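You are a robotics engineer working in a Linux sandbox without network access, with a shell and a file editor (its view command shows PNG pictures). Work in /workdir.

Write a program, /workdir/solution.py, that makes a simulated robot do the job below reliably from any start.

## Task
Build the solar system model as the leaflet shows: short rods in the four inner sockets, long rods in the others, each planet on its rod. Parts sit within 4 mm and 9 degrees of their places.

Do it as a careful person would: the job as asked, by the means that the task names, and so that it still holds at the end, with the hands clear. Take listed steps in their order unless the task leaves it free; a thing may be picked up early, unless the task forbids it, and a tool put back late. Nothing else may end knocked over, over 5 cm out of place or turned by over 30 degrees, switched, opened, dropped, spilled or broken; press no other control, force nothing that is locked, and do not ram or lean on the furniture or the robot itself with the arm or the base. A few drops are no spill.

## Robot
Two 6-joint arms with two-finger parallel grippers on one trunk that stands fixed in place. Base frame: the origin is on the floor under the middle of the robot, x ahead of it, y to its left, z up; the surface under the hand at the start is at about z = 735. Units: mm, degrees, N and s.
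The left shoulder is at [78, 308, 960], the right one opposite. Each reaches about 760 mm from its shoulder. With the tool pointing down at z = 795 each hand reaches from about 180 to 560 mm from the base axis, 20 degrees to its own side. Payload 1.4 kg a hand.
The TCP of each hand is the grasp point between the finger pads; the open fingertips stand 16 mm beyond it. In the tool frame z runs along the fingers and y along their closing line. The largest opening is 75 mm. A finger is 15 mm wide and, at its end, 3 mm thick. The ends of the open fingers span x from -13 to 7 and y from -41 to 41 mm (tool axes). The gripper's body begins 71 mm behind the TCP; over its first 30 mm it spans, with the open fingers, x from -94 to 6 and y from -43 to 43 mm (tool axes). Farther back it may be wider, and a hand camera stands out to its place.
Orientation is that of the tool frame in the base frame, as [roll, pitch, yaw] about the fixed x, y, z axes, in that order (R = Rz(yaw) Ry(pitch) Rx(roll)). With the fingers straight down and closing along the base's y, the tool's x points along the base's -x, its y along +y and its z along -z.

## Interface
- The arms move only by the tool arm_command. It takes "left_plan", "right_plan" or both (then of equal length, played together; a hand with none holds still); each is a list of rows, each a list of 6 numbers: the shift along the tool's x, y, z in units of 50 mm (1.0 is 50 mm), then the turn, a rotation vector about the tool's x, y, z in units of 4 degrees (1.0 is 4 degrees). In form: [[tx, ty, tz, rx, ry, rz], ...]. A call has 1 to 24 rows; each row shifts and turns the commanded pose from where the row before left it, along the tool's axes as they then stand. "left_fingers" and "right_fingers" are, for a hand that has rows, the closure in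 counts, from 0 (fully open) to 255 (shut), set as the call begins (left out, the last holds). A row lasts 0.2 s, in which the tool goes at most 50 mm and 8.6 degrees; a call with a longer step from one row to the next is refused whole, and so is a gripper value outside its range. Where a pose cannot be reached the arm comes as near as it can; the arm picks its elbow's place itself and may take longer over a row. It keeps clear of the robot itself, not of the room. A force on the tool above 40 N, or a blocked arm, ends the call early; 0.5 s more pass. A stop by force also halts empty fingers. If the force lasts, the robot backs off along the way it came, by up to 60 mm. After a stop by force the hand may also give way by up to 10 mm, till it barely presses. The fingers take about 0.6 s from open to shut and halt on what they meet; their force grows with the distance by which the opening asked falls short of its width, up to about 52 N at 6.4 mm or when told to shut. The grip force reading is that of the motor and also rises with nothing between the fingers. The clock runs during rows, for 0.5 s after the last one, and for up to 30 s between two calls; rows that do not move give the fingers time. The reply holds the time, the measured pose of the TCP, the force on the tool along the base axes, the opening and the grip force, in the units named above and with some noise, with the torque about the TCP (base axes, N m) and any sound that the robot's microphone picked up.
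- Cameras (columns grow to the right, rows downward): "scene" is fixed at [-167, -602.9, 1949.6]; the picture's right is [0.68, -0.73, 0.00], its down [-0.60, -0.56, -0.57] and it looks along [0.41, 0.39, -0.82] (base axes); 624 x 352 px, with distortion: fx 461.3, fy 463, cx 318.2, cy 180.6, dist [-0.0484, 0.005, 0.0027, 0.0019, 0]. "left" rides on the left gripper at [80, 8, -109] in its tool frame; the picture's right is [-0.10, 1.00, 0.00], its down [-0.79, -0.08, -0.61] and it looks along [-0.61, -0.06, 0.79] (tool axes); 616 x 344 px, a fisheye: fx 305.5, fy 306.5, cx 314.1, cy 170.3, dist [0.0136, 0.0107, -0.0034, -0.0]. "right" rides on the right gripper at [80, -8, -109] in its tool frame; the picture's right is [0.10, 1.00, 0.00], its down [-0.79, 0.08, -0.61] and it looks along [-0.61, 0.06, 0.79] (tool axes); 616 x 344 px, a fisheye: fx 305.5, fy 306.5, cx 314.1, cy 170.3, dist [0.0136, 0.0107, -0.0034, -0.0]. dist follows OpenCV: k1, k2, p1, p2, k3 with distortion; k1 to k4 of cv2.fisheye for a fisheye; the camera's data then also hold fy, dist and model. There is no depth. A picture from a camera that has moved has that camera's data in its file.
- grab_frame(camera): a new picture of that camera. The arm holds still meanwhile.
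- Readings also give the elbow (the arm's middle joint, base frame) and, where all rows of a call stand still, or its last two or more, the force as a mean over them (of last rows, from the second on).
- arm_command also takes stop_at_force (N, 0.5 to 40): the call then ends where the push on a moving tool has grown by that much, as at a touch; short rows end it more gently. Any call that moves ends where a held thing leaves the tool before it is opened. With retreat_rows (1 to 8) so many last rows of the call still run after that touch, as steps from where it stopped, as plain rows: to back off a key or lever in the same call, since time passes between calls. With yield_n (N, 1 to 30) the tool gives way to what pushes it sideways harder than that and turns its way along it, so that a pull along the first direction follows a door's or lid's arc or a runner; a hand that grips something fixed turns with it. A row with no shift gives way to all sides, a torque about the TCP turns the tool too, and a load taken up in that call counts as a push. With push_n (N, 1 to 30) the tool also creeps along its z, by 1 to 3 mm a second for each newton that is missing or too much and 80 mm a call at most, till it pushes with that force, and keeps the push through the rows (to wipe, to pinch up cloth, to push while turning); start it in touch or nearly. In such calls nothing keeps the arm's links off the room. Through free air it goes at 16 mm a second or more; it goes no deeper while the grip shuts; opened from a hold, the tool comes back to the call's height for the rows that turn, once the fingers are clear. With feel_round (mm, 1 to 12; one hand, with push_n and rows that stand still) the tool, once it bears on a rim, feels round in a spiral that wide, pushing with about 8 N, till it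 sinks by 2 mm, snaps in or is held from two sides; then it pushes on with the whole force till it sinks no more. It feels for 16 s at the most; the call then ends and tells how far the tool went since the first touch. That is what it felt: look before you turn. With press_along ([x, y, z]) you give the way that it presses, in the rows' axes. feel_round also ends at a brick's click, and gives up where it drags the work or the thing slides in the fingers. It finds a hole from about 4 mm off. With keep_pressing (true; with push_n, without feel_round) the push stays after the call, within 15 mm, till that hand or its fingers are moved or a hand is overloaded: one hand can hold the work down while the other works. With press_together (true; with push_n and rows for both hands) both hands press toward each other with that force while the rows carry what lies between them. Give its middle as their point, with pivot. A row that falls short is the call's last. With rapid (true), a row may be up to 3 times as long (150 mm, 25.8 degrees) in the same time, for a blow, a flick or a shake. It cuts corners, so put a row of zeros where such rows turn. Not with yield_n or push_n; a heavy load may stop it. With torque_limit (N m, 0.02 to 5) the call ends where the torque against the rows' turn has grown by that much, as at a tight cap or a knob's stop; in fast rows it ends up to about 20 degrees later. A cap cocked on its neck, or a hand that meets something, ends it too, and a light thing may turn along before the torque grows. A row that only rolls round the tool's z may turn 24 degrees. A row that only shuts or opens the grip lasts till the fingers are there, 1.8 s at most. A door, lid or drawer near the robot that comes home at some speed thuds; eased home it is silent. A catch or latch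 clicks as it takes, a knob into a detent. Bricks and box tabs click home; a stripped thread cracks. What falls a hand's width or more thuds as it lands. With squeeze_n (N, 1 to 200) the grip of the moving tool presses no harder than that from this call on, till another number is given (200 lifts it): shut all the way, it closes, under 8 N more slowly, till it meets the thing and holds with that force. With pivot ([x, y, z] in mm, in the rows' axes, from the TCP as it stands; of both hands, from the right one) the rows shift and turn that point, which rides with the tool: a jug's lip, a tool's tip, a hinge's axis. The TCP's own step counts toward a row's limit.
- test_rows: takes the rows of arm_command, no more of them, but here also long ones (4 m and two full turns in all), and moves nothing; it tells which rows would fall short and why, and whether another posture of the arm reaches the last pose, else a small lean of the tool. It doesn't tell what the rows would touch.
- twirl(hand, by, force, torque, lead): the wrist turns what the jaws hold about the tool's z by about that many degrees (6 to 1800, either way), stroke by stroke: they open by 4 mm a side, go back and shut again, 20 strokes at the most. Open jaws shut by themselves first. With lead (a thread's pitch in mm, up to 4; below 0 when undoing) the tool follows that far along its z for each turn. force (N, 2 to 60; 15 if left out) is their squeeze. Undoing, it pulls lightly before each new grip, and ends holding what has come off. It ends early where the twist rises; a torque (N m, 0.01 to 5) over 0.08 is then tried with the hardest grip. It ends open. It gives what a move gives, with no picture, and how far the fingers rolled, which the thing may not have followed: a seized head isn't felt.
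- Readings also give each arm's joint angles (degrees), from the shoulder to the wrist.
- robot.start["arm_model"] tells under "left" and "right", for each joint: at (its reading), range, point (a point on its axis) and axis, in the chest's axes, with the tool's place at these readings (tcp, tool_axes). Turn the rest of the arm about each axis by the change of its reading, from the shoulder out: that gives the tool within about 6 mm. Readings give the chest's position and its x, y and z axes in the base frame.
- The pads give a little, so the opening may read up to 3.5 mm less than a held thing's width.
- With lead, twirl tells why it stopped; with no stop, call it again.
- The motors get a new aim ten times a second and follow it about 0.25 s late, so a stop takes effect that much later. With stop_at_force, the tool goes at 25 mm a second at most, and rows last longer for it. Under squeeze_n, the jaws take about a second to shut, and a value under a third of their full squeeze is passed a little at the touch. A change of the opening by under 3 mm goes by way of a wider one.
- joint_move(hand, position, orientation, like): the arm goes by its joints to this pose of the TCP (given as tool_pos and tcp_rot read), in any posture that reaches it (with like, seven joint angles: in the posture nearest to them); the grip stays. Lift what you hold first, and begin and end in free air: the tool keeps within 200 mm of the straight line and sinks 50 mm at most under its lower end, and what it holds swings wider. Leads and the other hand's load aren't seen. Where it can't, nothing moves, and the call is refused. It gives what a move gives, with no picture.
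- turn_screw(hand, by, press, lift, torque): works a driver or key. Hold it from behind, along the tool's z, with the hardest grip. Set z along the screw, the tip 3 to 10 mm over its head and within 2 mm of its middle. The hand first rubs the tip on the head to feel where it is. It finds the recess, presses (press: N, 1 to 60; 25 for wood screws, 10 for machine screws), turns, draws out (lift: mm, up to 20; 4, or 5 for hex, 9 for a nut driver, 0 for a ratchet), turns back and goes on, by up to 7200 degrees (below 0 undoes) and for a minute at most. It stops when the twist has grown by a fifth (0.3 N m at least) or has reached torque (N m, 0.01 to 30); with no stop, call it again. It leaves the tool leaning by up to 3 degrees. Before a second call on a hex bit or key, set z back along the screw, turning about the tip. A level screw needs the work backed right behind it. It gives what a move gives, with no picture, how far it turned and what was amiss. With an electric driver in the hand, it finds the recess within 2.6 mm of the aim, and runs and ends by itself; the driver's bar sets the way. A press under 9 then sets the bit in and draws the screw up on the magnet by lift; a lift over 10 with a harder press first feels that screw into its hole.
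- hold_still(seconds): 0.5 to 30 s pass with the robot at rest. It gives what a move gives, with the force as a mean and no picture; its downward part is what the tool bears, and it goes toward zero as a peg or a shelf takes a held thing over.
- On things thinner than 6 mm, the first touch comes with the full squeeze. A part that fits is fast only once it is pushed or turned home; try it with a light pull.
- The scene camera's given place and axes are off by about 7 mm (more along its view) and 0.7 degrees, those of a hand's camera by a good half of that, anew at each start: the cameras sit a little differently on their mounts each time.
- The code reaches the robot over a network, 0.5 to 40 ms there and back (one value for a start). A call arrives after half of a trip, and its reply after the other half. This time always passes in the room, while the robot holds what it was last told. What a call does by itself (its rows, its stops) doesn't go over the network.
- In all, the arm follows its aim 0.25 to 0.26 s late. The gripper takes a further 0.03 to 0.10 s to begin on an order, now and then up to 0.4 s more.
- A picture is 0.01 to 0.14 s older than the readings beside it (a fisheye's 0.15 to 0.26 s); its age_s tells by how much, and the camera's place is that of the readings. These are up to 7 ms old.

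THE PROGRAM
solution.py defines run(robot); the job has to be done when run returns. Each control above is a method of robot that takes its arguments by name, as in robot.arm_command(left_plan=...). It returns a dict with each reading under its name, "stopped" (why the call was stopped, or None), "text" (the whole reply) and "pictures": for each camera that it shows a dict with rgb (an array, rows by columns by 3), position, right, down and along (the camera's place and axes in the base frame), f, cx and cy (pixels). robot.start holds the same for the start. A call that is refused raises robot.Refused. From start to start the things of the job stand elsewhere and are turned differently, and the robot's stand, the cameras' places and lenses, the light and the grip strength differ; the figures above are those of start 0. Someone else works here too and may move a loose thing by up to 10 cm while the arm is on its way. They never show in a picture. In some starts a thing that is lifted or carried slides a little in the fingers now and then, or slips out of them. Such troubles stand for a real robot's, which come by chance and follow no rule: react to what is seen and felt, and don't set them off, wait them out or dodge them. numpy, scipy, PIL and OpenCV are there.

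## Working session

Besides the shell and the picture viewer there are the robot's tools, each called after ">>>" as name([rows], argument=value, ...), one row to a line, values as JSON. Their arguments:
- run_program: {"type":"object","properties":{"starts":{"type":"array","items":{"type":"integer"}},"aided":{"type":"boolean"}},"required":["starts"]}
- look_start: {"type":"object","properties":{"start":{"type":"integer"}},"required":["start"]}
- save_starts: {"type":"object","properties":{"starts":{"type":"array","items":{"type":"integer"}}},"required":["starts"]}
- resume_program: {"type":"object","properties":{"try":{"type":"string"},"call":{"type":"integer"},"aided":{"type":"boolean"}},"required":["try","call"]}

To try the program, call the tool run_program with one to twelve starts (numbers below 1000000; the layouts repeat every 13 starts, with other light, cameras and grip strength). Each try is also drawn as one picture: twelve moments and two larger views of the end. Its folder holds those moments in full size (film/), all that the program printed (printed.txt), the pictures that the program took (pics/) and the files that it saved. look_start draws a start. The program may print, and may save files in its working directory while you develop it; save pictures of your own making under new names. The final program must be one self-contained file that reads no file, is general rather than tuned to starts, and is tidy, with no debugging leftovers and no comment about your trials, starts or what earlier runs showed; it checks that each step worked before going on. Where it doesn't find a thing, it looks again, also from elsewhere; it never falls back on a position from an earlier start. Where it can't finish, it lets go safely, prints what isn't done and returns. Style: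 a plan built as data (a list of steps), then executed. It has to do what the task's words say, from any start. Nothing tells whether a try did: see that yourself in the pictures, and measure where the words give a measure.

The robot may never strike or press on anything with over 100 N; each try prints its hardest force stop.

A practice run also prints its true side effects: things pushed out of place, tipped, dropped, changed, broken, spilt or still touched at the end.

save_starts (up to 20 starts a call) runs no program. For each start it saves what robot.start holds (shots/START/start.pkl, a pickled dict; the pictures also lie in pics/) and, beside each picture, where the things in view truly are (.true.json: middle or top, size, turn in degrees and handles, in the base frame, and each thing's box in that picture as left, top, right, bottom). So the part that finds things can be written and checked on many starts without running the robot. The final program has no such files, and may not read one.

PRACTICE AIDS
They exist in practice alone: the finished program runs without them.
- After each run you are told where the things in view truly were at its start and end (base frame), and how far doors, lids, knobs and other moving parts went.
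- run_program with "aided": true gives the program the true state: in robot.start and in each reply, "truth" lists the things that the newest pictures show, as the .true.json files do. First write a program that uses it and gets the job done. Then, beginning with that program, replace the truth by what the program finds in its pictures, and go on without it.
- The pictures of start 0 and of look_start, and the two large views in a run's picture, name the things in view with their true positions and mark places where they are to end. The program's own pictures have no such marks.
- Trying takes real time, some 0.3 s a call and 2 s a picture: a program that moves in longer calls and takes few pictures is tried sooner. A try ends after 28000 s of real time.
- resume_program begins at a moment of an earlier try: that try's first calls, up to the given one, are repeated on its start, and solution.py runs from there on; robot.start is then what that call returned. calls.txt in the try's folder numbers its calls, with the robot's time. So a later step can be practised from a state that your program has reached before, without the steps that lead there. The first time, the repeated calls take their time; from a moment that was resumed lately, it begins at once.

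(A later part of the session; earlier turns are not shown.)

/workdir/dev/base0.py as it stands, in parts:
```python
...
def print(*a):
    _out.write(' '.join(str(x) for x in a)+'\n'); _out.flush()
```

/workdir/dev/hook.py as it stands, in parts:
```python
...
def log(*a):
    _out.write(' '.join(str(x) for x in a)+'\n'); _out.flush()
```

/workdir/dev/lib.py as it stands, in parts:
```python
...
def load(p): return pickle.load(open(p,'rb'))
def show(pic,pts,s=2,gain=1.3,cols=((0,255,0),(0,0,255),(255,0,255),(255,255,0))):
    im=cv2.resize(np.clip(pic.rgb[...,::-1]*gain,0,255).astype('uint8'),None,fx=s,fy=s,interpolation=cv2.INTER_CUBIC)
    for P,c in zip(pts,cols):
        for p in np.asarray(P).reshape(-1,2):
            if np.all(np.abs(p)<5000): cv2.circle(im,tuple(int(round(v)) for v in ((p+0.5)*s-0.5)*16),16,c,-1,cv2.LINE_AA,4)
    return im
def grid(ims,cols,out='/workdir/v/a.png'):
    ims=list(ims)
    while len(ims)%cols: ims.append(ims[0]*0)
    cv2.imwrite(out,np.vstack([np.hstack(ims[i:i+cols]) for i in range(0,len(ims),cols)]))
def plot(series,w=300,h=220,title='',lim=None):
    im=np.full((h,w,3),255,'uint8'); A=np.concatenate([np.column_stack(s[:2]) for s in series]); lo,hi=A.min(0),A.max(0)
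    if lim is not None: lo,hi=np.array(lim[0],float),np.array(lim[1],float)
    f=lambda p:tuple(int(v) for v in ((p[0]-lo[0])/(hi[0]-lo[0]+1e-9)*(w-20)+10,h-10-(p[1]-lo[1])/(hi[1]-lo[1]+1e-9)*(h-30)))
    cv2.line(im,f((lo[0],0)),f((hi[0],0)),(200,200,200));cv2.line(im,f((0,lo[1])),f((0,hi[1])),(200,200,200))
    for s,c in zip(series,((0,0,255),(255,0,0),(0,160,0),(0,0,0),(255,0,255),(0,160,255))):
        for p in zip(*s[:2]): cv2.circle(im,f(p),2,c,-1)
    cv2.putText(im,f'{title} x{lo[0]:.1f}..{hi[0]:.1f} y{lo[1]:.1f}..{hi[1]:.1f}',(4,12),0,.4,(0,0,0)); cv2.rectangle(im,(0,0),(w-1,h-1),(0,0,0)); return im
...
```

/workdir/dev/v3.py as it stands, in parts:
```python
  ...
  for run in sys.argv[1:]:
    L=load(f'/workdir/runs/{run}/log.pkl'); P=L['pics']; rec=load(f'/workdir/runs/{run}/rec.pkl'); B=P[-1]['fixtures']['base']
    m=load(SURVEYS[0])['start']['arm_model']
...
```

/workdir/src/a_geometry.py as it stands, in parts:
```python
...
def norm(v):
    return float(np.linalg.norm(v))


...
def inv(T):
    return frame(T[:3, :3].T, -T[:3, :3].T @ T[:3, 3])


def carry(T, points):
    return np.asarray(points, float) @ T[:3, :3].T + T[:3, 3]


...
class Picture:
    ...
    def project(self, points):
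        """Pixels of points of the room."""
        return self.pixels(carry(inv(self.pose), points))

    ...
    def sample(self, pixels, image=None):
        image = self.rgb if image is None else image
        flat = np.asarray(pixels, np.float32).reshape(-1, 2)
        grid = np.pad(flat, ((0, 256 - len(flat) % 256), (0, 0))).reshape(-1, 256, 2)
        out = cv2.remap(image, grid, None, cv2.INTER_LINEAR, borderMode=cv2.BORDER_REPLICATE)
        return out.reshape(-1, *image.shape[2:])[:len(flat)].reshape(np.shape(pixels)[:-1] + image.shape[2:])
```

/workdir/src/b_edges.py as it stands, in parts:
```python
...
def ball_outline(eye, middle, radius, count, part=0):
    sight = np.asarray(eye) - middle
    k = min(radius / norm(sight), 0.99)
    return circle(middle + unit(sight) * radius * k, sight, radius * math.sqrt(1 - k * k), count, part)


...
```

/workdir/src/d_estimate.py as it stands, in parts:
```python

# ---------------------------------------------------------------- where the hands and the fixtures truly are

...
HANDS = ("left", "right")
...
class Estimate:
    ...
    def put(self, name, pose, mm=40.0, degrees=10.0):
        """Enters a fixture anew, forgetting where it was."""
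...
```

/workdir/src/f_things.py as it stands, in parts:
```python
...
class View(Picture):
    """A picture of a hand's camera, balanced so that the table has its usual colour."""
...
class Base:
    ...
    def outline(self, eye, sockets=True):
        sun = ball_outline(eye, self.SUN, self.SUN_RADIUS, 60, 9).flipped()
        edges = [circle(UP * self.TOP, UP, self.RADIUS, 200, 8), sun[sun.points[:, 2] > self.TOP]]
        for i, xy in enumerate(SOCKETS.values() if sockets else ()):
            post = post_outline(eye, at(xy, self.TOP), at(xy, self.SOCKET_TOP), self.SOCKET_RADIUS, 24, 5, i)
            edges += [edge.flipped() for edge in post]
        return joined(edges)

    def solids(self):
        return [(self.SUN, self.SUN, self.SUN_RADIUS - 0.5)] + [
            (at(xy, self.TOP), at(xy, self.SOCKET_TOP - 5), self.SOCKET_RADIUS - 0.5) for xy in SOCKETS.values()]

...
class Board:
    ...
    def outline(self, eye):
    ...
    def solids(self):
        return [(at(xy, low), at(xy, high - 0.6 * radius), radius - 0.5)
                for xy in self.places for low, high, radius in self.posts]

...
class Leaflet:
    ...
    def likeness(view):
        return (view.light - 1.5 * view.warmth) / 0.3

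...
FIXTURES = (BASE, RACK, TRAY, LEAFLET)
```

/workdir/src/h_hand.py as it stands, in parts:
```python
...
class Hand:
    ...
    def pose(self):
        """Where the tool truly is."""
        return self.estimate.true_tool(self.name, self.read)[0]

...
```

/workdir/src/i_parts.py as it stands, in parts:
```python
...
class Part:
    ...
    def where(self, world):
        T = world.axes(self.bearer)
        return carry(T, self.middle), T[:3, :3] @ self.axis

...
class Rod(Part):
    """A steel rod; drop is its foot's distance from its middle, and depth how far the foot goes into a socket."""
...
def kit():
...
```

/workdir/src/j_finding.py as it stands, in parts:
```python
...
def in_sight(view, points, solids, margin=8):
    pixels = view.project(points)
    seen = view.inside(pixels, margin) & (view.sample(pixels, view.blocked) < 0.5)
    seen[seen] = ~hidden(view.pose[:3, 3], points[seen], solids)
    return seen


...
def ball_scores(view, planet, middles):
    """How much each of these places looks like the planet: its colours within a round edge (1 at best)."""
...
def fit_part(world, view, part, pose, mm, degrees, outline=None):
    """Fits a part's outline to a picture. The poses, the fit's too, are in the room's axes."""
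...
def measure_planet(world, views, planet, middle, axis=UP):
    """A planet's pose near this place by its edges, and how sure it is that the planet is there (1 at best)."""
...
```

```bash
cd /workdir; for s in 5 10; do echo "#### $s"; cut -c1-190 runs/015_start$s/out.txt | grep -E "=====|PICK|lower|TROUBLE|!!|\.\.|grip 0|END|Trace|measure \w+ 1 " | sed 's/  */ /g'; done; tail -32 runs/015_start8/out.txt | grep -E "=====|PICK|lower|TROUBLE|!!|END"
```

```text
#### 5
 16 30 ===== stand_rod Mercury short rod
 16 30 PICK short rod left cost 0.2 open 24.0 pitch 8 [302. 252. 773.] rack
 20 53 grip 0 6.8
 30 69 lower 7.5 went 8.7 miss [-0.06 0.61 9.41] F [0.2 0.3 1.6]
 31 71 lower 12.4 went 9.3 miss [-0.18 0.6 0.14] F [ 1.7 -0.3 4.5]
 35 75 ===== stand_rod Venus short rod
 35 75 PICK short rod left cost 0.2 open 24.0 pitch 8 [302. 192. 773.] rack
 39 82 grip 0 6.6
 57 111 lower 6.8 went 5.6 miss [-0.47 -0.2 11.82] F [0.4 0.9 2.9]
 58 113 lower 14.8 went 0.4 miss [-0.72 -0.23 11.45] F [ 2.8 -1.9 7.7]
 73 137 lower 5.5 went 3.7 miss [-0.79 0.64 12.37] F [ 0.4 -0.5 2.1]
 74 139 lower 15.4 went 14.5 miss [-0.21 -0.12 -2.16] F [1. 0.5 1.5]
 78 143 ===== stand_rod Earth short rod
 78 143 PICK short rod left cost 0.3 open 24.0 pitch 15 [364. 250. 773.] rack
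 82 152 grip 0 6.7
 100 181 lower 5.3 went 3.7 miss [-2.08 0.23 12.19] F [-1.1 0.1 2.2]
 101 183 lower 15.2 went 14.7 miss [-1.91 -0.66 -2.53] F [0.7 0.1 3.2]
 105 187 ===== stand_rod Mars short rod
 105 187 PICK short rod left cost 0.4 open 24.0 pitch 23 [363. 190. 773.] rack
 109 195 grip 0 6.7
 129 227 lower 6.2 went 6.2 miss [-0.56 0.84 10.64] F [ 0. -0.7 1.1]
 130 229 lower 13.6 went 2.2 miss [-1.5 0.75 8.44] F [ 1.7 -0.9 7.1]
 145 252 lower 6.5 went 7.0 miss [-2.45 0.99 10.11] F [ 0.1 -0.3 2. ]
 146 255 lower 13.1 went 13.1 miss [-1.72 0.76 -3.02] F [0.6 0.4 1.4]
 150 259 ===== mount_planet Mercury
 150 259 PICK Mercury right cost 1.1 open 40.0 pitch 0 [ 276. -426. 744.] table
 153 268 measure Mercury 1 [ 276.06 -428.08 744.96] moved [-0.04 -2.58 0.61] tilt 0 sure 0.88 true [282.0, -437.0, 746.0] tilt 0 z [735.0, 757.0]
 155 272 grip 0 22.3
 169 295 lower 7.7 went 8.2 miss [-0.06 0.87 5.54] F [-0.6 0.6 0.7]
 170 297 lower 8.5 went 5.2 miss [-0.01 0.61 0.33] F [0.9 1.2 3.5]
 174 301 ===== mount_planet Venus
 174 301 PICK Venus right cost 2.9 open 47.0 pitch 17 [ 413. -245. 754.] table
 176 306 measure Venus 1 [ 411.9 -245.14 755.81] moved [-0.68 -0.36 1.75] tilt 0 sure 0.75 true [415.0, -252.0, 758.0] tilt 0 z [743.0, 772.0]
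 178 310 grip 0 29.3
 188 326 lower 6.6 went 6.5 miss [0.49 0.01 6.09] F [1. 0. 1.1]
 189 328 lower 9.1 went 3.2 miss [ 5.74 -1.91 3. ] F [0.4 0.5 4.1]
 194 335 lower 6.9 went 6.4 miss [-0. 1.2 6.47] F [0.6 0.6 0.4]
 195 337 lower 9.5 went 3.5 miss [ 5.09 -2.11 3.01] F [ 0.5 -1.5 4. ]
 202 347 lower 7.1 went 7.4 miss [0.84 0.35 5.67] F [0.8 0.1 1.3]
 203 349 lower 8.7 went 8.4 miss [ 1.03 0.18 -2.69] F [0.6 0.2 1.8]
 207 353 ===== mount_planet Earth
 207 353 PICK Earth right cost 0.8 open 48.0 pitch 0 [ 246. -339. 756.] table
 210 362 measure Earth 1 [ 246.97 -339.1 756.69] moved [ 1.08 -0.22 0.25] tilt 0 sure 0.72 true [251.0, -348.0, 758.0] tilt 0 z [743.0, 773.0]
 212 367 grip 0 30.0
 223 386 lower 8.1 went 8.6 miss [-0.54 -0.04 5.58] F [ 1.3 -0.5 1.8]
 224 387 lower 8.6 went 5.6 miss [-0.59 -0.1 -0.04] F [0.7 0.1 4.2]
 228 392 ===== mount_planet Mars
 228 392 PICK Mars right cost 5.3 open 43.0 pitch 15 [ 226. -247. 745.] table
 230 398 measure Mars 1 [ 226.71 -247.15 745.24] moved [ 1.14 0.01 -0.05] tilt 0 sure 0.94 true [230.0, -257.0, 748.0] tilt 0 z [735.0, 760.0]
 232 402 grip 0 25.2
 242 416 lower 7.2 went 6.8 miss [-0.4 -0.29 6.35] F [-0.8 0.3 1.2]
 243 418 lower 9.3 went 9.5 miss [-0.54 -0.81 -3.11] F [0.3 0.2 1.4]
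 247 422 ===== stand_rod Jupiter long rod
 247 422 PICK long rod right cost 0.2 open 24.0 pitch 30 [423. 188. 790.] rack
 251 431 grip 0 6.6
 265 452 lower 8.3 went 7.5 miss [ 1.86 0.65 11.39] F [ 0.4 -0.6 1.6]
 266 454 lower 14.4 went 13.2 miss [ 1.86 0.92 -1.83] F [ 0.2 -0.5 3.2]
 270 458 ===== stand_rod Saturn long rod
 270 458 PICK long rod right cost 0.3 open 24.0 pitch 38 [483. 186. 790.] rack
 274 466 grip 0 6.6
 287 486 lower 6.8 went 6.8 miss [-0.39 0.34 10.64] F [-0.1 0.1 0.7]
 288 488 lower 13.6 went 10.7 miss [ 0.27 0.19 -0.09] F [ 0.8 -0.8 5.6]
 292 492 ===== stand_rod Uranus long rod
 292 492 PICK long rod left cost 0.3 open 24.0 pitch 8 [424. 247. 790.] rack
 297 504 grip 0 6.7
 315 532 lower 7.5 went 8.5 miss [-0.01 1.37 9.61] F [0.9 0.6 1.3]
 316 534 lower 12.6 went 8.5 miss [-0.11 1.21 1.12] F [ 2. -0.1 4.9]
 320 538 ===== stand_rod Neptune long rod
 320 538 PICK long rod left cost 0.1 open 24.0 pitch 23 [483. 246. 790.] rack
 324 546 grip 0 6.7
 344 580 lower 8.6 went 7.2 miss [ 0.77 0.97 11.97] F [ 2.1 -1.4 2.3]
 345 582 lower 15.0 went 13.8 miss [ 0.8 0.97 -1.85] F [ 2.5 -2.8 5.2]
 349 586 ===== mount_planet Jupiter
 349 586 PICK Jupiter right cost 0.3 open 66.0 pitch 15 [ 509. -270. 773.] tray
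 352 596 measure Jupiter 1 [ 507.3 -270.55 774.06] moved [-1.73 -0.49 1.06] tilt 0 sure 0.50 true [509.0, -277.0, 776.0] tilt 0 z [751.0, 800.0]
 354 601 grip 0 48.2
 370 626 lower 7.7 went 6.8 miss [0.55 0.32 7. ] F [4.6 4.5 1.4]
 371 628 lower 10.0 went 6.9 miss [1.73 0.68 0.13] F [2.3 2. 0.3]
 375 632 ===== mount_planet Saturn
 375 632 PICK Saturn right cost 4.7 open 74.0 pitch 32 [ 491. -443. 750.] table
 380 645 measure Saturn 1 [ 487.3 -438.69 750.33] moved [-3.42 4.68 -0.1 ] tilt 33 sure 0.89 true [494.0, -445.0, 754.0] tilt 0 z [735.0, 774.0]
 382 649 grip 0 0.0
 383 649 TROUBLE in pick the part is not between the fingers
 383 649 ===== mount_planet Uranus
 383 649 PICK Uranus right cost 1.8 open 53.0 pitch 30 [ 333. -249. 758.] table
 386 658 measure Uranus 1 [ 333.52 -249.88 758.2 ] moved [ 0.27 -1.06 -0.16] tilt 0 sure 1.08 true [337.0, -258.0, 761.0] tilt 0 z [743.0, 779.0]
 388 662 grip 0 34.8
 400 681 lower 8.1 went 8.7 miss [-0.14 -0.42 5.42] F [ 0.4 -0.2 1.9]
 401 683 lower 8.4 went 5.9 miss [-0.72 1.18 -0.44] F [0.3 0.1 2.5]
 405 687 ===== mount_planet Neptune
 405 687 PICK Neptune right cost 0.6 open 51.0 pitch 0 [ 538. -360. 758.] table
 407 693 measure Neptune 1 [ 535.49 -360.86 760.93] moved [-2.14 -0.74 2.56] tilt 0 sure 1.08 
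 409 698 grip 0 34.1
 421 716 lower 6.2 went 5.4 miss [-0.43 0.66 6.78] F [-0.3 0.5 0.3]
 422 718 lower 9.8 went 5.5 miss [-0.49 0.84 1.26] F [ 0.7 -0.4 4.3]
 428 728 END cpu 85
#### 10
 16 30 ===== stand_rod Mercury short rod
 16 30 PICK short rod left cost 0.2 open 24.0 pitch 8 [305. 250. 773.] rack
 20 50 grip 0 6.4
 28 62 lower 9.8 went 10.1 miss [-0.61 0.41 10.29] F [ 1. -0.8 0.8]
 29 65 lower 13.3 went 10.2 miss [-0.59 0.16 0.08] F [0.7 0. 4.1]
 33 69 ===== stand_rod Venus short rod
 33 69 PICK short rod left cost 0.2 open 24.0 pitch 8 [302. 190. 773.] rack
 37 77 grip 0 6.8
 55 106 lower 6.7 went 3.5 miss [-0.68 -0.01 13.75] F [ 1.8 -2.1 4.2]
 66 124 lower 6.0 went 4.0 miss [ 0.6 -0.3 12.57] F [ 0.7 -1.2 1.2]
 67 126 lower 15.6 went 15.8 miss [ 0.09 -0.61 -3.23] F [-1.2 2.2 0.3]
 71 130 ===== stand_rod Earth short rod
 71 130 PICK short rod left cost 0.3 open 24.0 pitch 15 [366. 246. 773.] rack
 75 139 grip 0 6.8
 83 151 lower 10.5 went 8.8 miss [-0.58 0.96 12.35] F [-0.5 1.1 1. ]
 84 154 lower 15.4 went 12.7 miss [ 0.07 0.89 -0.4 ] F [-0.3 0.2 5.8]
 88 158 ===== stand_rod Mars short rod
 88 158 PICK short rod left cost 0.4 open 24.0 pitch 23 [362. 186. 773.] rack
 92 165 grip 0 6.8
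 106 188 lower 8.2 went 4.9 miss [ 0.22 0.36 13.85] F [ 2.9 -1.7 3.1]
 113 199 lower 4.8 went 1.5 miss [ 0.85 1.23 13.9 ] F [ 2.1 -1.2 4.2]
 126 220 lower 5.1 went 7.8 miss [-2.73 0.21 7.87] F [-0.6 0. 1.3]
 127 222 lower 10.9 went 8.5 miss [-1.25 0.15 -0.68] F [ 1.5 -0.1 2.1]
 131 226 ===== mount_planet Mercury
 131 226 PICK Mercury right cost 1.1 open 40.0 pitch 8 [ 320. -451. 744.] table
 134 236 measure Mercury 1 [ 321.26 -448.9 744.04] moved [ 1.65 1.71 -0.46] tilt 0 sure 0.80 true [322.0, -444.0, 746.0] tilt 0 z [735.0, 757.0]
 136 240 grip 0 22.0
 152 266 lower 9.2 went 10.1 miss [0.43 0.34 5.1 ] F [1.1 0.5 1.1]
 153 267 lower 8.1 went 4.3 miss [0.47 0.63 0.8 ] F [0.7 2. 3.8]
 157 271 ===== mount_planet Venus
 157 271 PICK Venus right cost 0.9 open 47.0 pitch 15 [ 406. -218. 752.] table
 159 277 measure Venus 1 [ 406.88 -219.01 750.51] moved [ 1.04 -0.51 -1.73] tilt 0 sure 0.47 true [408.0, -214.0, 750.0] tilt 0 z [735.0, 764.0]
 161 281 grip 0 29.2
 171 297 lower 7.6 went 7.3 miss [0.54 1.38 6.3 ] F [-0.5 -0.7 0.9]
 172 298 lower 9.3 went 0.9 miss [10.27 0.08 5.53] F [ 1.4 -0.2 4.9]
 183 316 lower 8.2 went 9.4 miss [-0.04 0.09 4.8 ] F [-0.4 -0.5 1.2]
 184 317 lower 7.8 went 8.2 miss [ 0.48 0.63 -3.4 ] F [ 0.2 -0.5 1.3]
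 188 321 ===== mount_planet Earth
 188 321 PICK Earth right cost 0.6 open 48.0 pitch 0 [ 253. -323. 757.] table
 190 328 measure Earth 1 [ 253.5 -320.57 758.18] moved [0.96 1.98 1.1 ] tilt 0 sure 0.61 true [255.0, -317.0, 758.0] tilt 0 z [743.0, 773.0]
 192 332 grip 0 30.0
 203 350 lower 8.2 went 8.4 miss [-0.51 0.58 5.8 ] F [0.2 0. 1.3]
 204 352 lower 8.8 went 5.6 miss [0.86 0.74 0.21] F [ 0.7 -0.9 3.1]
 208 356 ===== mount_planet Mars
 208 356 PICK Mars right cost 1.9 open 43.0 pitch 15 [ 224. -243. 746.] table
 210 362 measure Mars 1 [ 225.11 -241.81 745.64] moved [ 1.56 1.12 -0.48] tilt 0 sure 0.93 true [227.0, -237.0, 748.0] tilt 0 z [735.0, 760.0]
 212 366 grip 0 25.2
 222 381 lower 8.9 went 9.4 miss [-0.39 -0.81 5.49] F [-1.1 0. 0.7]
 223 383 lower 8.5 went 7.7 miss [-0.25 -0.11 -2.2 ] F [-0.2 -0.1 0.9]
 227 387 ===== stand_rod Jupiter long rod
 227 387 PICK long rod left cost 0.3 open 24.0 pitch 8 [427. 241. 790.] rack
 232 399 grip 0 6.4
 244 418 lower 8.0 went 8.4 miss [-0.35 0.86 10.21] F [-0.2 0.5 1.5]
 245 420 lower 13.2 went 10.0 miss [-0.66 0.74 0.21] F [ 0.7 -0.7 3.7]
 249 424 ===== stand_rod Saturn long rod
 249 424 PICK long rod left cost 0.2 open 24.0 pitch 30 [487. 237. 790.] rack
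 253 433 grip 0 6.8
 263 448 lower 7.6 went 5.6 miss [ 1.15 0.92 12.68] F [ 2.3 -1.3 2.1]
 264 450 lower 15.7 went 14.1 miss [ 1.2 0.28 -1.45] F [ 2.6 -0.9 4.5]
 268 454 ===== stand_rod Uranus long rod
 268 454 PICK long rod left cost 0.0 open 24.0 pitch 8 [422. 182. 790.] rack
 272 462 grip 0 6.8
 284 479 lower 7.4 went 6.8 miss [ 0.44 0.37 11.25] F [0.5 0.4 1.5]
 285 481 lower 14.3 went 11.2 miss [ 0.33 -0.09 0.04] F [0.7 0. 4.4]
 289 485 ===== stand_rod Neptune long rod
 289 485 PICK long rod left cost 0.1 open 24.0 pitch 23 [482. 177. 790.] rack
 293 493 grip 0 6.8
 311 522 lower 8.2 went 6.1 miss [ 1.08 0.11 12.77] F [ 0.6 -0.9 1.8]
 312 525 lower 15.8 went 14.1 miss [ 1.24 0.38 -1.35] F [ 1.1 -1. 3.9]
 316 529 ===== mount_planet Jupiter
 316 529 PICK Jupiter right cost 0.5 open 66.0 pitch 30 [ 527. -304. 767.] table
 319 539 measure Jupiter 1 [ 525.34 -304.09 766.5 ] moved [-1.49 -0.03 -0.05] tilt 0 sure 0.39 true [526.0, -300.0, 768.0] tilt 0 z [743.0, 792.0]
 321 543 grip 0 48.4
 331 558 lower 6.1 went 4.4 miss [0.65 0.55 7.77] F [ 1.1 -0.1 0.8]
 332 560 lower 10.8 went 8.7 miss [ 3.44 1.38 -0.88] F [0.7 0.6 3. ]
 336 564 ===== mount_planet Saturn
 336 564 PICK Saturn right cost 0.7 open 74.0 pitch 22 [ 453. -465. 753.] table
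 338 570 measure Saturn 1 [ 454.54 -463.61 753.03] moved [ 1.08 1.02 -0.27] tilt 1 sure 0.44 true [455.0, -459.0, 754.0] tilt 0 z [735.0, 774.0]
 340 575 grip 0 56.4
 350 590 lower 8.4 went 6.6 miss [0.9 0.49 7.84] F [ 0.6 -0.2 1.4]
 351 592 lower 10.8 went 8.5 miss [ 1.82 0.12 -0.61] F [-0.4 -1.6 2.1]
 355 596 ===== mount_planet Uranus
 355 596 PICK Uranus right cost 1.3 open 53.0 pitch 8 [ 350. -306. 759.] table
 357 601 measure Uranus 1 [ 351.14 -304.97 759.03] moved [ 1.46 1.36 -0.18] tilt 0 sure 1.07 true [352.0, -301.0, 761.0] tilt 0 z [743.0, 779.0]
 359 606 grip 0 34.8
 372 628 lower 8.8 went 9.2 miss [0.4 0.25 5.59] F [ 0.6 -0.1 0.2]
 373 630 lower 8.6 went 5.7 miss [-1.25 -1.75 -0.16] F [1. 2.1 3. ]
 377 634 ===== mount_planet Neptune
 377 634 PICK Neptune right cost 2.3 open 51.0 pitch 30 [ 602. -380. 749.] table
 381 649 measure Neptune 1 [ 601.22 -378.97 751.72] moved [-1.28 0.93 2.33] tilt 0 sure 1.10 
 383 654 grip 0 34.0
 399 684 lower 8.3 went 8.9 miss [ 0.47 -0.08 5.34] F [ 0.6 -0.5 0.7]
 400 686 lower 8.3 went 2.7 miss [-1.52 -1.22 2.7 ] F [0. 0. 2.8]
 413 707 lower 8.1 went 8.3 miss [0.53 0.24 5.81] F [0.6 0. 0.4]
 414 708 lower 8.8 went 2.7 miss [-1.71 -0.85 3.17] F [0. 0.7 4.1]
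 419 716 lower 6.7 went 6.6 miss [ 1.73 -0.05 6.13] F [ 1.1 -0.9 0.8]
 420 717 lower 9.1 went 3.2 miss [ 0.16 -1.09 2.91] F [ 0.3 -0.3 3.6]
 431 735 lower 7.8 went 8.1 miss [-0.93 0.21 5.78] F [-0.1 0.1 1.5]
 432 736 lower 8.8 went 3.3 miss [-2.29 -0.89 2.53] F [-0.1 0.7 2.4]
 443 754 lower 8.3 went 8.9 miss [0.6 1.56 5.4 ] F [ 1. -0.6 1.4]
 444 755 lower 8.4 went 2.2 miss [-1.83 0.22 3.26] F [-0.3 0.5 2.6]
 453 769 lower 7.2 went 8.1 miss [ 0.16 -0.13 5.1 ] F [ 0.5 -0.4 0.5]
 454 771 lower 8.1 went 2.4 miss [-1.64 -1.85 2.76] F [0. 0.8 3.1]
 456 773 TROUBLE in seat the Neptune does not go home
 463 791 END cpu 93
 433    744  lower 8.2 went 0.8 miss [-1.23 -1.55 13.43] F [0.3 0.9 3.2]
 438    752  lower 7.1 went 7.0 miss [-1.31 -0.09  6.14] F [-0.1 -0.7  1.7]
 439    753  lower 9.1 went 3.1 miss [-2.72 -1.47  3.08] F [1.  0.2 3. ]
 444    761  lower 8.3 went 0.9 miss [-2.5  -0.41 13.38] F [ 0.7 -0.2  4.3]
 449    769  lower 7.3 went 7.1 miss [-0.03 -0.83  6.23] F [-0.9 -0.1  1.1]
 450    771  lower 9.2 went 5.0 miss [-1.02 -1.91  1.23] F [-0.1 -0.4  2.6]
 452    773  TROUBLE in seat the Neptune does not go home
 459    791 END cpu 92
```

```bash
cd /workdir; for s in 5 8 10; do ls -l --time-style=full-iso runs/015_start$s | head -8; ls -lt --time-style=full-iso runs/015_start$s/pics | sed -n '2p;$p'; done; ls -l --time-style=full-iso solution.py; tail -5 runs/015_start5/calls.txt; cat runs/015_start5/printed.txt | head
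```

```text
total 2484
-rw-r--r-- 1 agent agent    9933 1970-01-01 00:00:00.000000000 +0000 calls.txt
drwxr-xr-x 2 agent agent    4096 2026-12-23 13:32:51.880153032 +0000 film
-rw-r--r-- 1 agent agent 1383519 1970-01-01 00:00:00.000000000 +0000 film.png
-rw-r--r-- 1 agent agent 1001767 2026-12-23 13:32:28.828154067 +0000 log.pkl
-rw-r--r-- 1 agent agent   38164 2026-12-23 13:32:28.776154069 +0000 out.txt
drwxr-xr-x 2 agent agent   16384 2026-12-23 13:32:25.606657109 +0000 pics
-rw-r--r-- 1 agent agent       0 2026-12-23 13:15:15.980200451 +0000 printed.txt
-rw-r--r-- 1 agent agent    271 1970-01-01 00:00:00.000000000 +0000 000_left.json
-rw-r--r-- 1 agent agent 295518 1970-01-01 00:00:00.000000000 +0000 472_right.png
total 2476
-rw-r--r-- 1 agent agent   10668 1970-01-01 00:00:00.000000000 +0000 calls.txt
drwxr-xr-x 2 agent agent    4096 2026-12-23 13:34:21.380149012 +0000 film
-rw-r--r-- 1 agent agent 1301962 1970-01-01 00:00:00.000000000 +0000 film.png
-rw-r--r-- 1 agent agent 1062956 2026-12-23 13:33:53.996150242 +0000 log.pkl
-rw-r--r-- 1 agent agent   41530 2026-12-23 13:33:53.952150244 +0000 out.txt
drwxr-xr-x 2 agent agent   20480 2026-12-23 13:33:34.507652015 +0000 pics
-rw-r--r-- 1 agent agent       0 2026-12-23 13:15:17.609921591 +0000 printed.txt
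-rw-r--r-- 1 agent agent    268 1970-01-01 00:00:00.000000000 +0000 000_left.json
-rw-r--r-- 1 agent agent 252634 1970-01-01 00:00:00.000000000 +0000 499_right.png
total 2536
-rw-r--r-- 1 agent agent   10760 1970-01-01 00:00:00.000000000 +0000 calls.txt
drwxr-xr-x 2 agent agent    4096 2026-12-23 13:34:35.004148401 +0000 film
-rw-r--r-- 1 agent agent 1347820 1970-01-01 00:00:00.000000000 +0000 film.png
-rw-r--r-- 1 agent agent 1079644 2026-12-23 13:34:11.052149476 +0000 log.pkl
-rw-r--r-- 1 agent agent   40712 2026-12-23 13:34:11.000149479 +0000 out.txt
drwxr-xr-x 2 agent agent   20480 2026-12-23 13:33:52.355684772 +0000 pics
-rw-r--r-- 1 agent agent       0 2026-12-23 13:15:16.525866423 +0000 printed.txt
-rw-r--r-- 1 agent agent    270 1970-01-01 00:00:00.000000000 +0000 000_left.json
-rw-r--r-- 1 agent agent 257580 1970-01-01 00:00:00.000000000 +0000 503_right.png
-rw-r--r-- 1 agent agent 80619 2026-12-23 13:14:33.004202381 +0000 solution.py
424 719.2 s arm_command
425 721.8 s arm_command
426 721.9 s grab_frame
427 723.8 s arm_command
428 727.7 s arm_command
```

View /workdir/runs/015_start10/film.png

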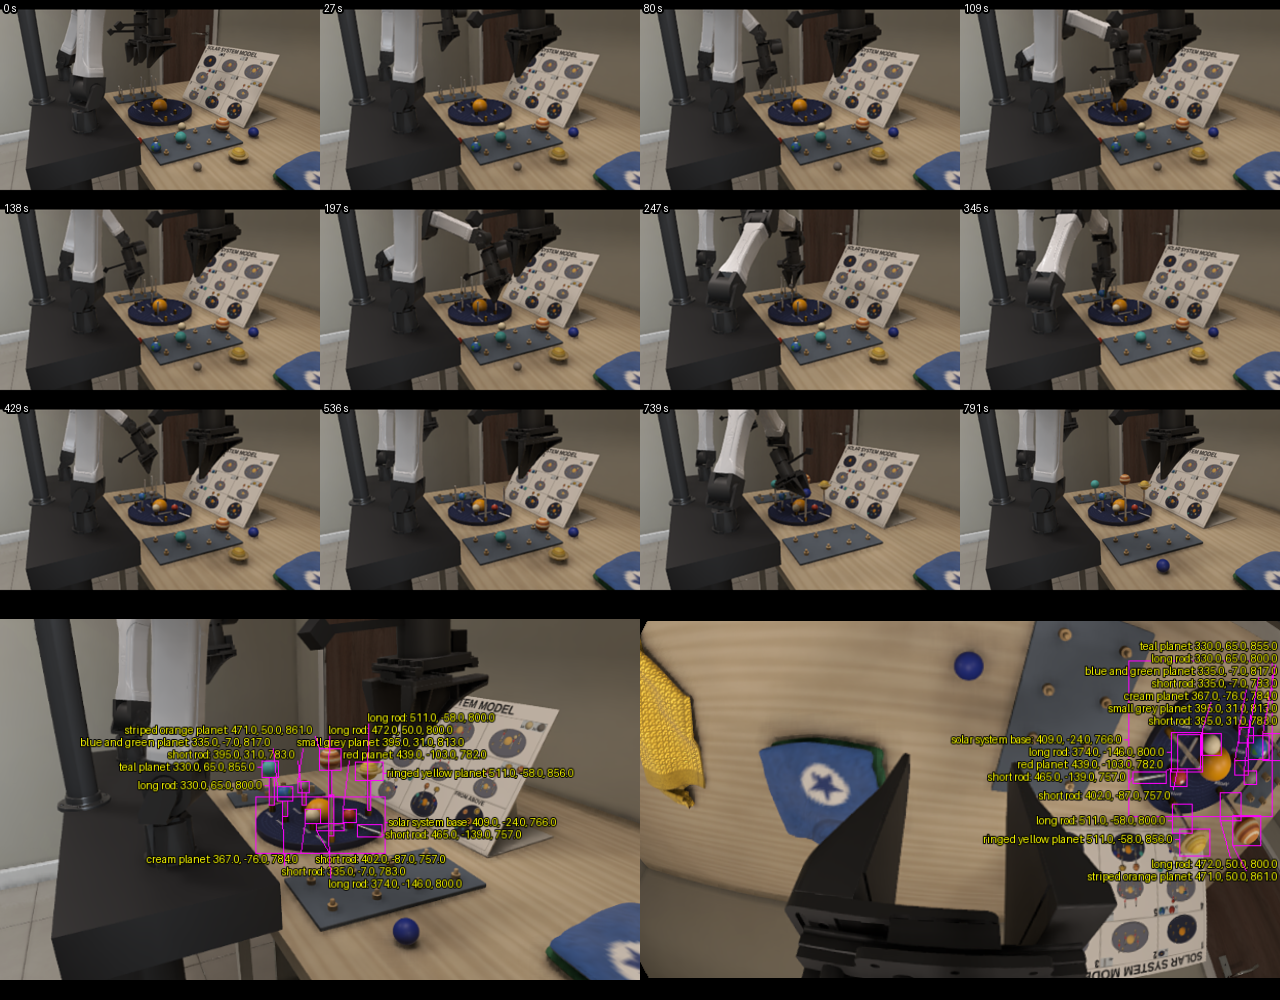

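```bash
cd /workdir; cat > dev/off.py <<'EOF'
from lib import *
class Fake: pass
def entries(run): return load(f'/workdir/runs/{run}/log.pkl')['pics']
def picture(run,e):
    fs=glob.glob(f"/workdir/runs/{run}/pics/*_{e['hand']}.png"); f=[x for x in fs if int(os.path.basename(x).split('_')[0])==e['n']][0]
    return cv2.imread(f)[...,::-1].copy()
def view_of(run,e):
    h=Fake(); h.name=e['hand']; h.width=e['width']; h.given_mount=e['mount']; h.balance=e['balance']; h.estimate=Fake(); h.estimate.mount={e['hand']:e['mount']}
    v=View(dict(e['data'],rgb=picture(run,e)),h); v.pose=e['pose']; v.n=e['n']; return v
class FakeWorld(World):
    def __init__(s,e):
        s.e=e; s.hands={}; s.parts=[]
        for k,T in e['tools'].items(): s.hands[k]=Fake(); s.hands[k].pose=T
        s.planets=kit()[1]
        for n,b,m,a,f in e['parts']:
            p=s.planets[n] if n in s.planets else Rod(n,60. if 'short' in n else 95.); p.put(s,b,m,a,f); s.parts.append(p)
    def axes(s,name): return s.hands[name].pose if name in s.hands else np.eye(4) if name=='table' else s.e['fixtures'][name]
    def fixtures(s): return [(f,s.e['fixtures'][f.name]) for f in FIXTURES if f.name in s.e['fixtures']]
    def held(s): return next((p for p in s.parts if p.bearer in HANDS),None)
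def crop(v,pts,c,half=60,s=3,gain=1.3,text=''):
    im=show(v,pts,s,gain); x,y=(np.array(c)*s).astype(int); h=half*s
    im=np.pad(im,((h,h),(h,h),(0,0))); x=np.clip(x,0,im.shape[1]-2*h); y=np.clip(y,0,im.shape[0]-2*h); im=im[y:y+2*h,x:x+2*h].copy()
    cv2.putText(im,text,(4,14),0,.45,(0,255,255)); return im
def drawn(v,part,pose): return v.project(carry(pose,part.outline(carry(inv(pose),v.pose[:3,3])).points))
def at_call(run,n): 
    e=[e for e in entries(run) if e['n']==n][0]; return e,view_of(run,e),FakeWorld(e)
EOF
cat > dev/o1.py <<'EOF'
from off import *
ims=[]
for run,n,name in (('015_start8',346,'Jupiter'),('015_start5',380,'Saturn'),('015_start10',319,'Jupiter'),('015_start10',338,'Saturn')):
    e,v,W=at_call(run,n); p=W.planets[name]; m,a=p.where(W); pose,sure=measure_planet(W,[v],p,m,a)
    f=fit_part(W,v,p,pose,2,5); print(sure,f.hits,f.seen,ball_scores(v,p,pose[None,:3,3]))
    ims.append(crop(v,[drawn(v,p,pose)],v.project(m),80,2,text=f'{name} {sure:.2f}'))
    l=p.likeness(v); v.rgb=np.dstack([l*190]*3); ims.append(crop(v,[],v.project(m),80,2))
grid(ims,4)
EOF
cd dev; python3 o1.py
```

```text
Traceback (most recent call last):
  File "/workdir/dev/o1.py", line 4, in <module>
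    e,v,W=at_call(run,n); p=W.planets[name]; m,a=p.where(W); pose,sure=measure_planet(W,[v],p,m,a)
          ~~~~~~~^^^^^^^
  File "/workdir/dev/off.py", line 26, in at_call
    e=[e for e in entries(run) if e['n']==n][0]; return e,view_of(run,e),FakeWorld(e)
                                                          ~~~~~~~^^^^^^^
  File "/workdir/dev/off.py", line 9, in view_of
    v=View(dict(e['data'],rgb=picture(run,e)),h); v.pose=e['pose']; v.n=e['n']; return v
                              ~~~~~~~^^^^^^^
  File "/workdir/dev/off.py", line 5, in picture
    fs=glob.glob(f"/workdir/runs/{run}/pics/*_{e['hand']}.png"); f=[x for x in fs if int(os.path.basename(x).split('_')[0])==e['n']][0]
                                                                   ~~~~~~~~~~~~~~~~~~~~~~~~~~~~~~~~~~~~~~~~~~~~~~~~~~~~~~~~~~~~~~~~~^^^
IndexError: list index out of range
```

View /workdir/v/a.png

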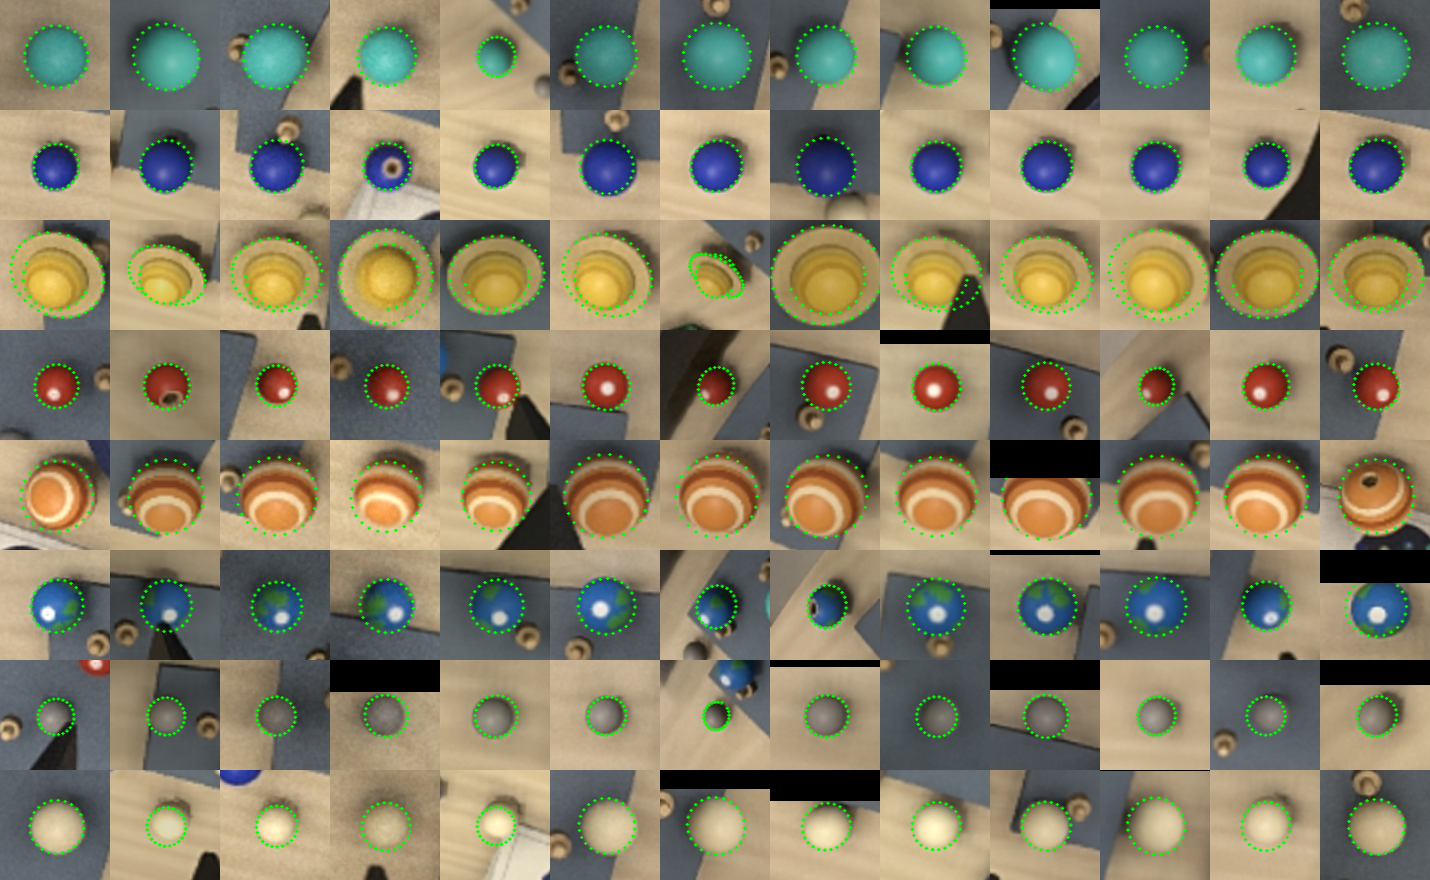

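```bash
cd /workdir; ls runs/015_start8/pics | grep png | tr '\n' ' ' | cut -c1-900; echo; ls runs/015_start8/pics | grep -c png; grep -c grab runs/015_start8/calls.txt; grep grab runs/015_start8/calls.txt | awk '{print $1}' | tr '\n' ' ' | cut -c1-500; ls runs/015_start8/pics | tail -4;  cat runs/015_start8/pics/499_right.json
```

```text
000_left.png 000_right.png 000_scene.png 004_right.png 006_right.png 009_right.png 011_right.png 015_left.png 018_left.png 020_left.png 023_left.png 026_left.png 029_left.png 031_left.png 034_left.png 036_left.png 039_left.png 041_left.png 044_left.png 046_left.png 050_left.png 054_left.png 056_left.png 059_left.png 061_left.png 064_left.png 066_left.png 070_left.png 073_left.png 076_left.png 079_left.png 082_left.png 084_left.png 087_left.png 090_left.png 094_left.png 096_left.png 100_left.png 102_left.png 104_left.png 107_left.png 109_left.png 111_left.png 114_left.png 116_left.png 118_left.png 122_left.png 124_left.png 126_left.png 129_left.png 132_left.png 134_left.png 137_left.png 139_left.png 141_left.png 143_left.png 147_left.png 150_left.png 152_left.png 156_left.png 158_left.png 160_left.png 162_left.png 165_left.png 167_left.png 169_left.png 171_left.png 174_left.png 177_left.p

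191
188
3 5 7 9 12 14 16 18 21 23 25 27 29 31 33 35 37 40 43 45 47 49 51 53 56 59 61 64 66 68 70 73 76 78 81 83 85 87 89 91 93 95 97 100 102 104 106 109 111 113 115 117 119 122 125 127 130 132 134 136 138 140 142 144 146 149 152 154 157 159 161 163 165 167 169 171 173 176 179 182 185 187 189 191 193 196 199 201 204 206 208 210 212 214 216 219 222 224 227 229 232 234 236 238 240 243 246 249 252 254 256 258 260 262 265 268 270 273 275 277 279 281 283 285 287 289 292 295 298 300 303 305 307 309 311 314 317
496_right.json
496_right.png
499_right.json
499_right.png
{"position": [380.2, -62.7, 990.5], "right": [-0.7354, -0.6769, -0.0328], "down": [-0.6546, 0.6971, 0.2926], "along": [-0.1752, 0.2367, -0.9556], "f": 305.5, "cx": 314.1, "cy": 170.3, "fy": 306.5, "dist": [0.0136, 0.0107, -0.0034, -0.0], "model": "fisheye", "age_s": 0.232}
```

```bash
cd /workdir; python3 - <<'EOF'
import re
s=open('dev/off.py').read()
a=s.index('def picture'); b=s.index('def view_of')
s=s[:a]+'''import functools
@functools.lru_cache(None)
def picfiles(run):
    fs=sorted((f for f in glob.glob(f"/workdir/runs/{run}/pics/*.png") if not os.path.basename(f).startswith('000')),key=lambda x:int(os.path.basename(x).split('_')[0]))
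    ns=[int(l.split()[0]) for l in open(f"/workdir/runs/{run}/calls.txt") if 'grab' in l]
    return dict(zip(ns,fs))
def picture(run,e): return cv2.imread(picfiles(run)[e['n']])[...,::-1].copy()
'''+s[b:]
open('dev/off.py','w').write(s)
EOF
cd dev; python3 o1.py
```

```text
0.17887430246210692 63 72 [0.24]
0.8931233055133947 101 140 [1.17]
0.39197433005929583 67 72 [0.51]
0.43529588279722964 112 119 [0.57]
```

View /workdir/v/a.png

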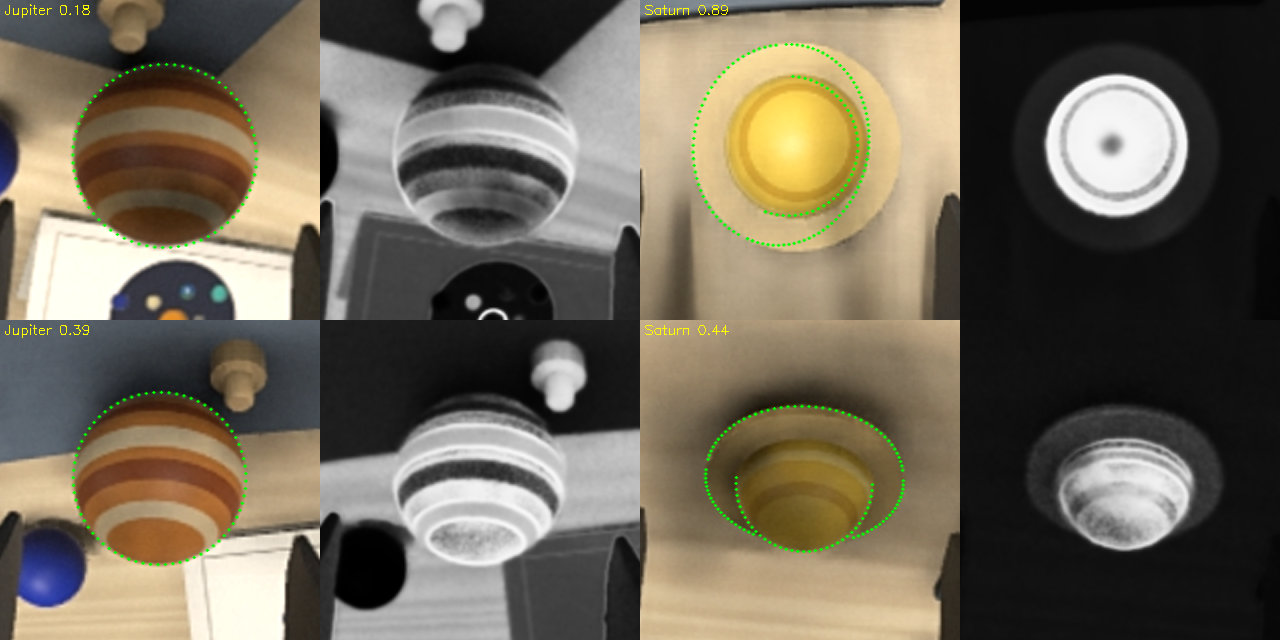

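```bash
cd /workdir; cat dev/d3.py; ls -la dev/*.pkl; python3 - <<'EOF'
import sys; sys.path.insert(0,'dev')
from off import *
for name in ('Jupiter','Saturn'):
  S=[]
  for run in ('015_start5','015_start8','015_start10'):
    for e in entries(run):
        W=FakeWorld(e); p=W.planets[name]
        if not p.bearer or e['n']%3: continue
        m=p.where(W)[0]
        if norm(m-e['pose'][:3,3])>260: continue
        v=view_of(run,e)
        if not in_sight(v,m[None],W.solids([p]),30)[0]: continue
        pts=np.vstack([ball_outline(v.pose[:3,3],m,p.radius*k,24).points for k in (.2,.35,.5,.6,.7,.8)]); px=v.project(pts); px=px[v.sample(px,v.blocked)<.5]
        S.append(np.column_stack([v.sample(px,c) for c in (v.warmth,v.green,v.light)]))
  S=np.vstack(S); S=S[np.random.permutation(len(S))[:2500]]
  print(name,len(S)); globals()[name]=[plot([(S[:,0],S[:,1])],420,330,name+' w/g',[(0,-.4),(2,.6)]),plot([(S[:,0],S[:,2])],420,330,name+' w/l',[(0,-2),(2,.6)])]
grid(Jupiter+Saturn,4)
EOF
```

```text
from lib import *
import time
K=load('keep.pkl'); TR=load('truths.pkl'); rows=[]
for (f,E,V,_,G),(_,truth,_) in zip(K,TR):
    t0=time.time(); W=World(E); rods,planets=kit(); W.parts=list(planets.values()); s=f[14:25]; row=[]
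    for v in V: v._grain=None
    for n in ('Uranus','Neptune','Saturn','Mars','Jupiter','Earth','Mercury','Venus'):
        p=planets[n]; T,sure=search_planet(W,V,p); p.put(W,'table',T[:3,3],T[:3,2])
        e=norm((T[:3,3]-carry(inv(G),truth[n]['centre']))[:2]); s+=f' {n[:3]} {sure:.2f} e{e:.1f}'+(f' t{angle(T[:3,2],UP):.0f}' if p.ring else '')
        v=min([v for v in V if in_sight(v,T[None,:3,3],[])[0]],key=lambda v:norm(v.pose[:3,3]-T[:3,3]))
        im=show(v,[v.project(carry(T,p.outline(carry(inv(T),v.pose[:3,3])).points[::3]))],2,1.1); h=55; x,y=(v.project(T[:3,3])*2).astype(int); row.append(np.pad(im,((h,h),(h,h),(0,0)))[y:y+2*h,x:x+2*h])
    rows.append(np.vstack(row)); s+=' | 2nd'
    for n in ('Mercury','Venus','Earth','Neptune'):
        p=planets[n]; d=Planet('x',p.radius); d.put(W,'table',*p.where(W)); W.parts.append(d); s+=f' {search_planet(W,V,p)[1]:.2f}'
    print(s,round(time.time()-t0,1))
cv2.imwrite('/workdir/v/a.png',np.hstack(rows))
-rw-r--r-- 1 agent agent     38867 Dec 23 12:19 dev/fine.pkl
-rw-r--r-- 1 agent agent 771869151 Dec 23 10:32 dev/keep.pkl
-rw-r--r-- 1 agent agent      4449 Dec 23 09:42 dev/mounts.pkl
-rw-r--r-- 1 agent agent    235308 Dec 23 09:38 dev/poses.pkl
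-rw-r--r-- 1 agent agent    396921 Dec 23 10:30 dev/surveys.pkl
-rw-r--r-- 1 agent agent     19379 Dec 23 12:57 dev/truths.pkl
Jupiter 1584
Saturn 2500
```

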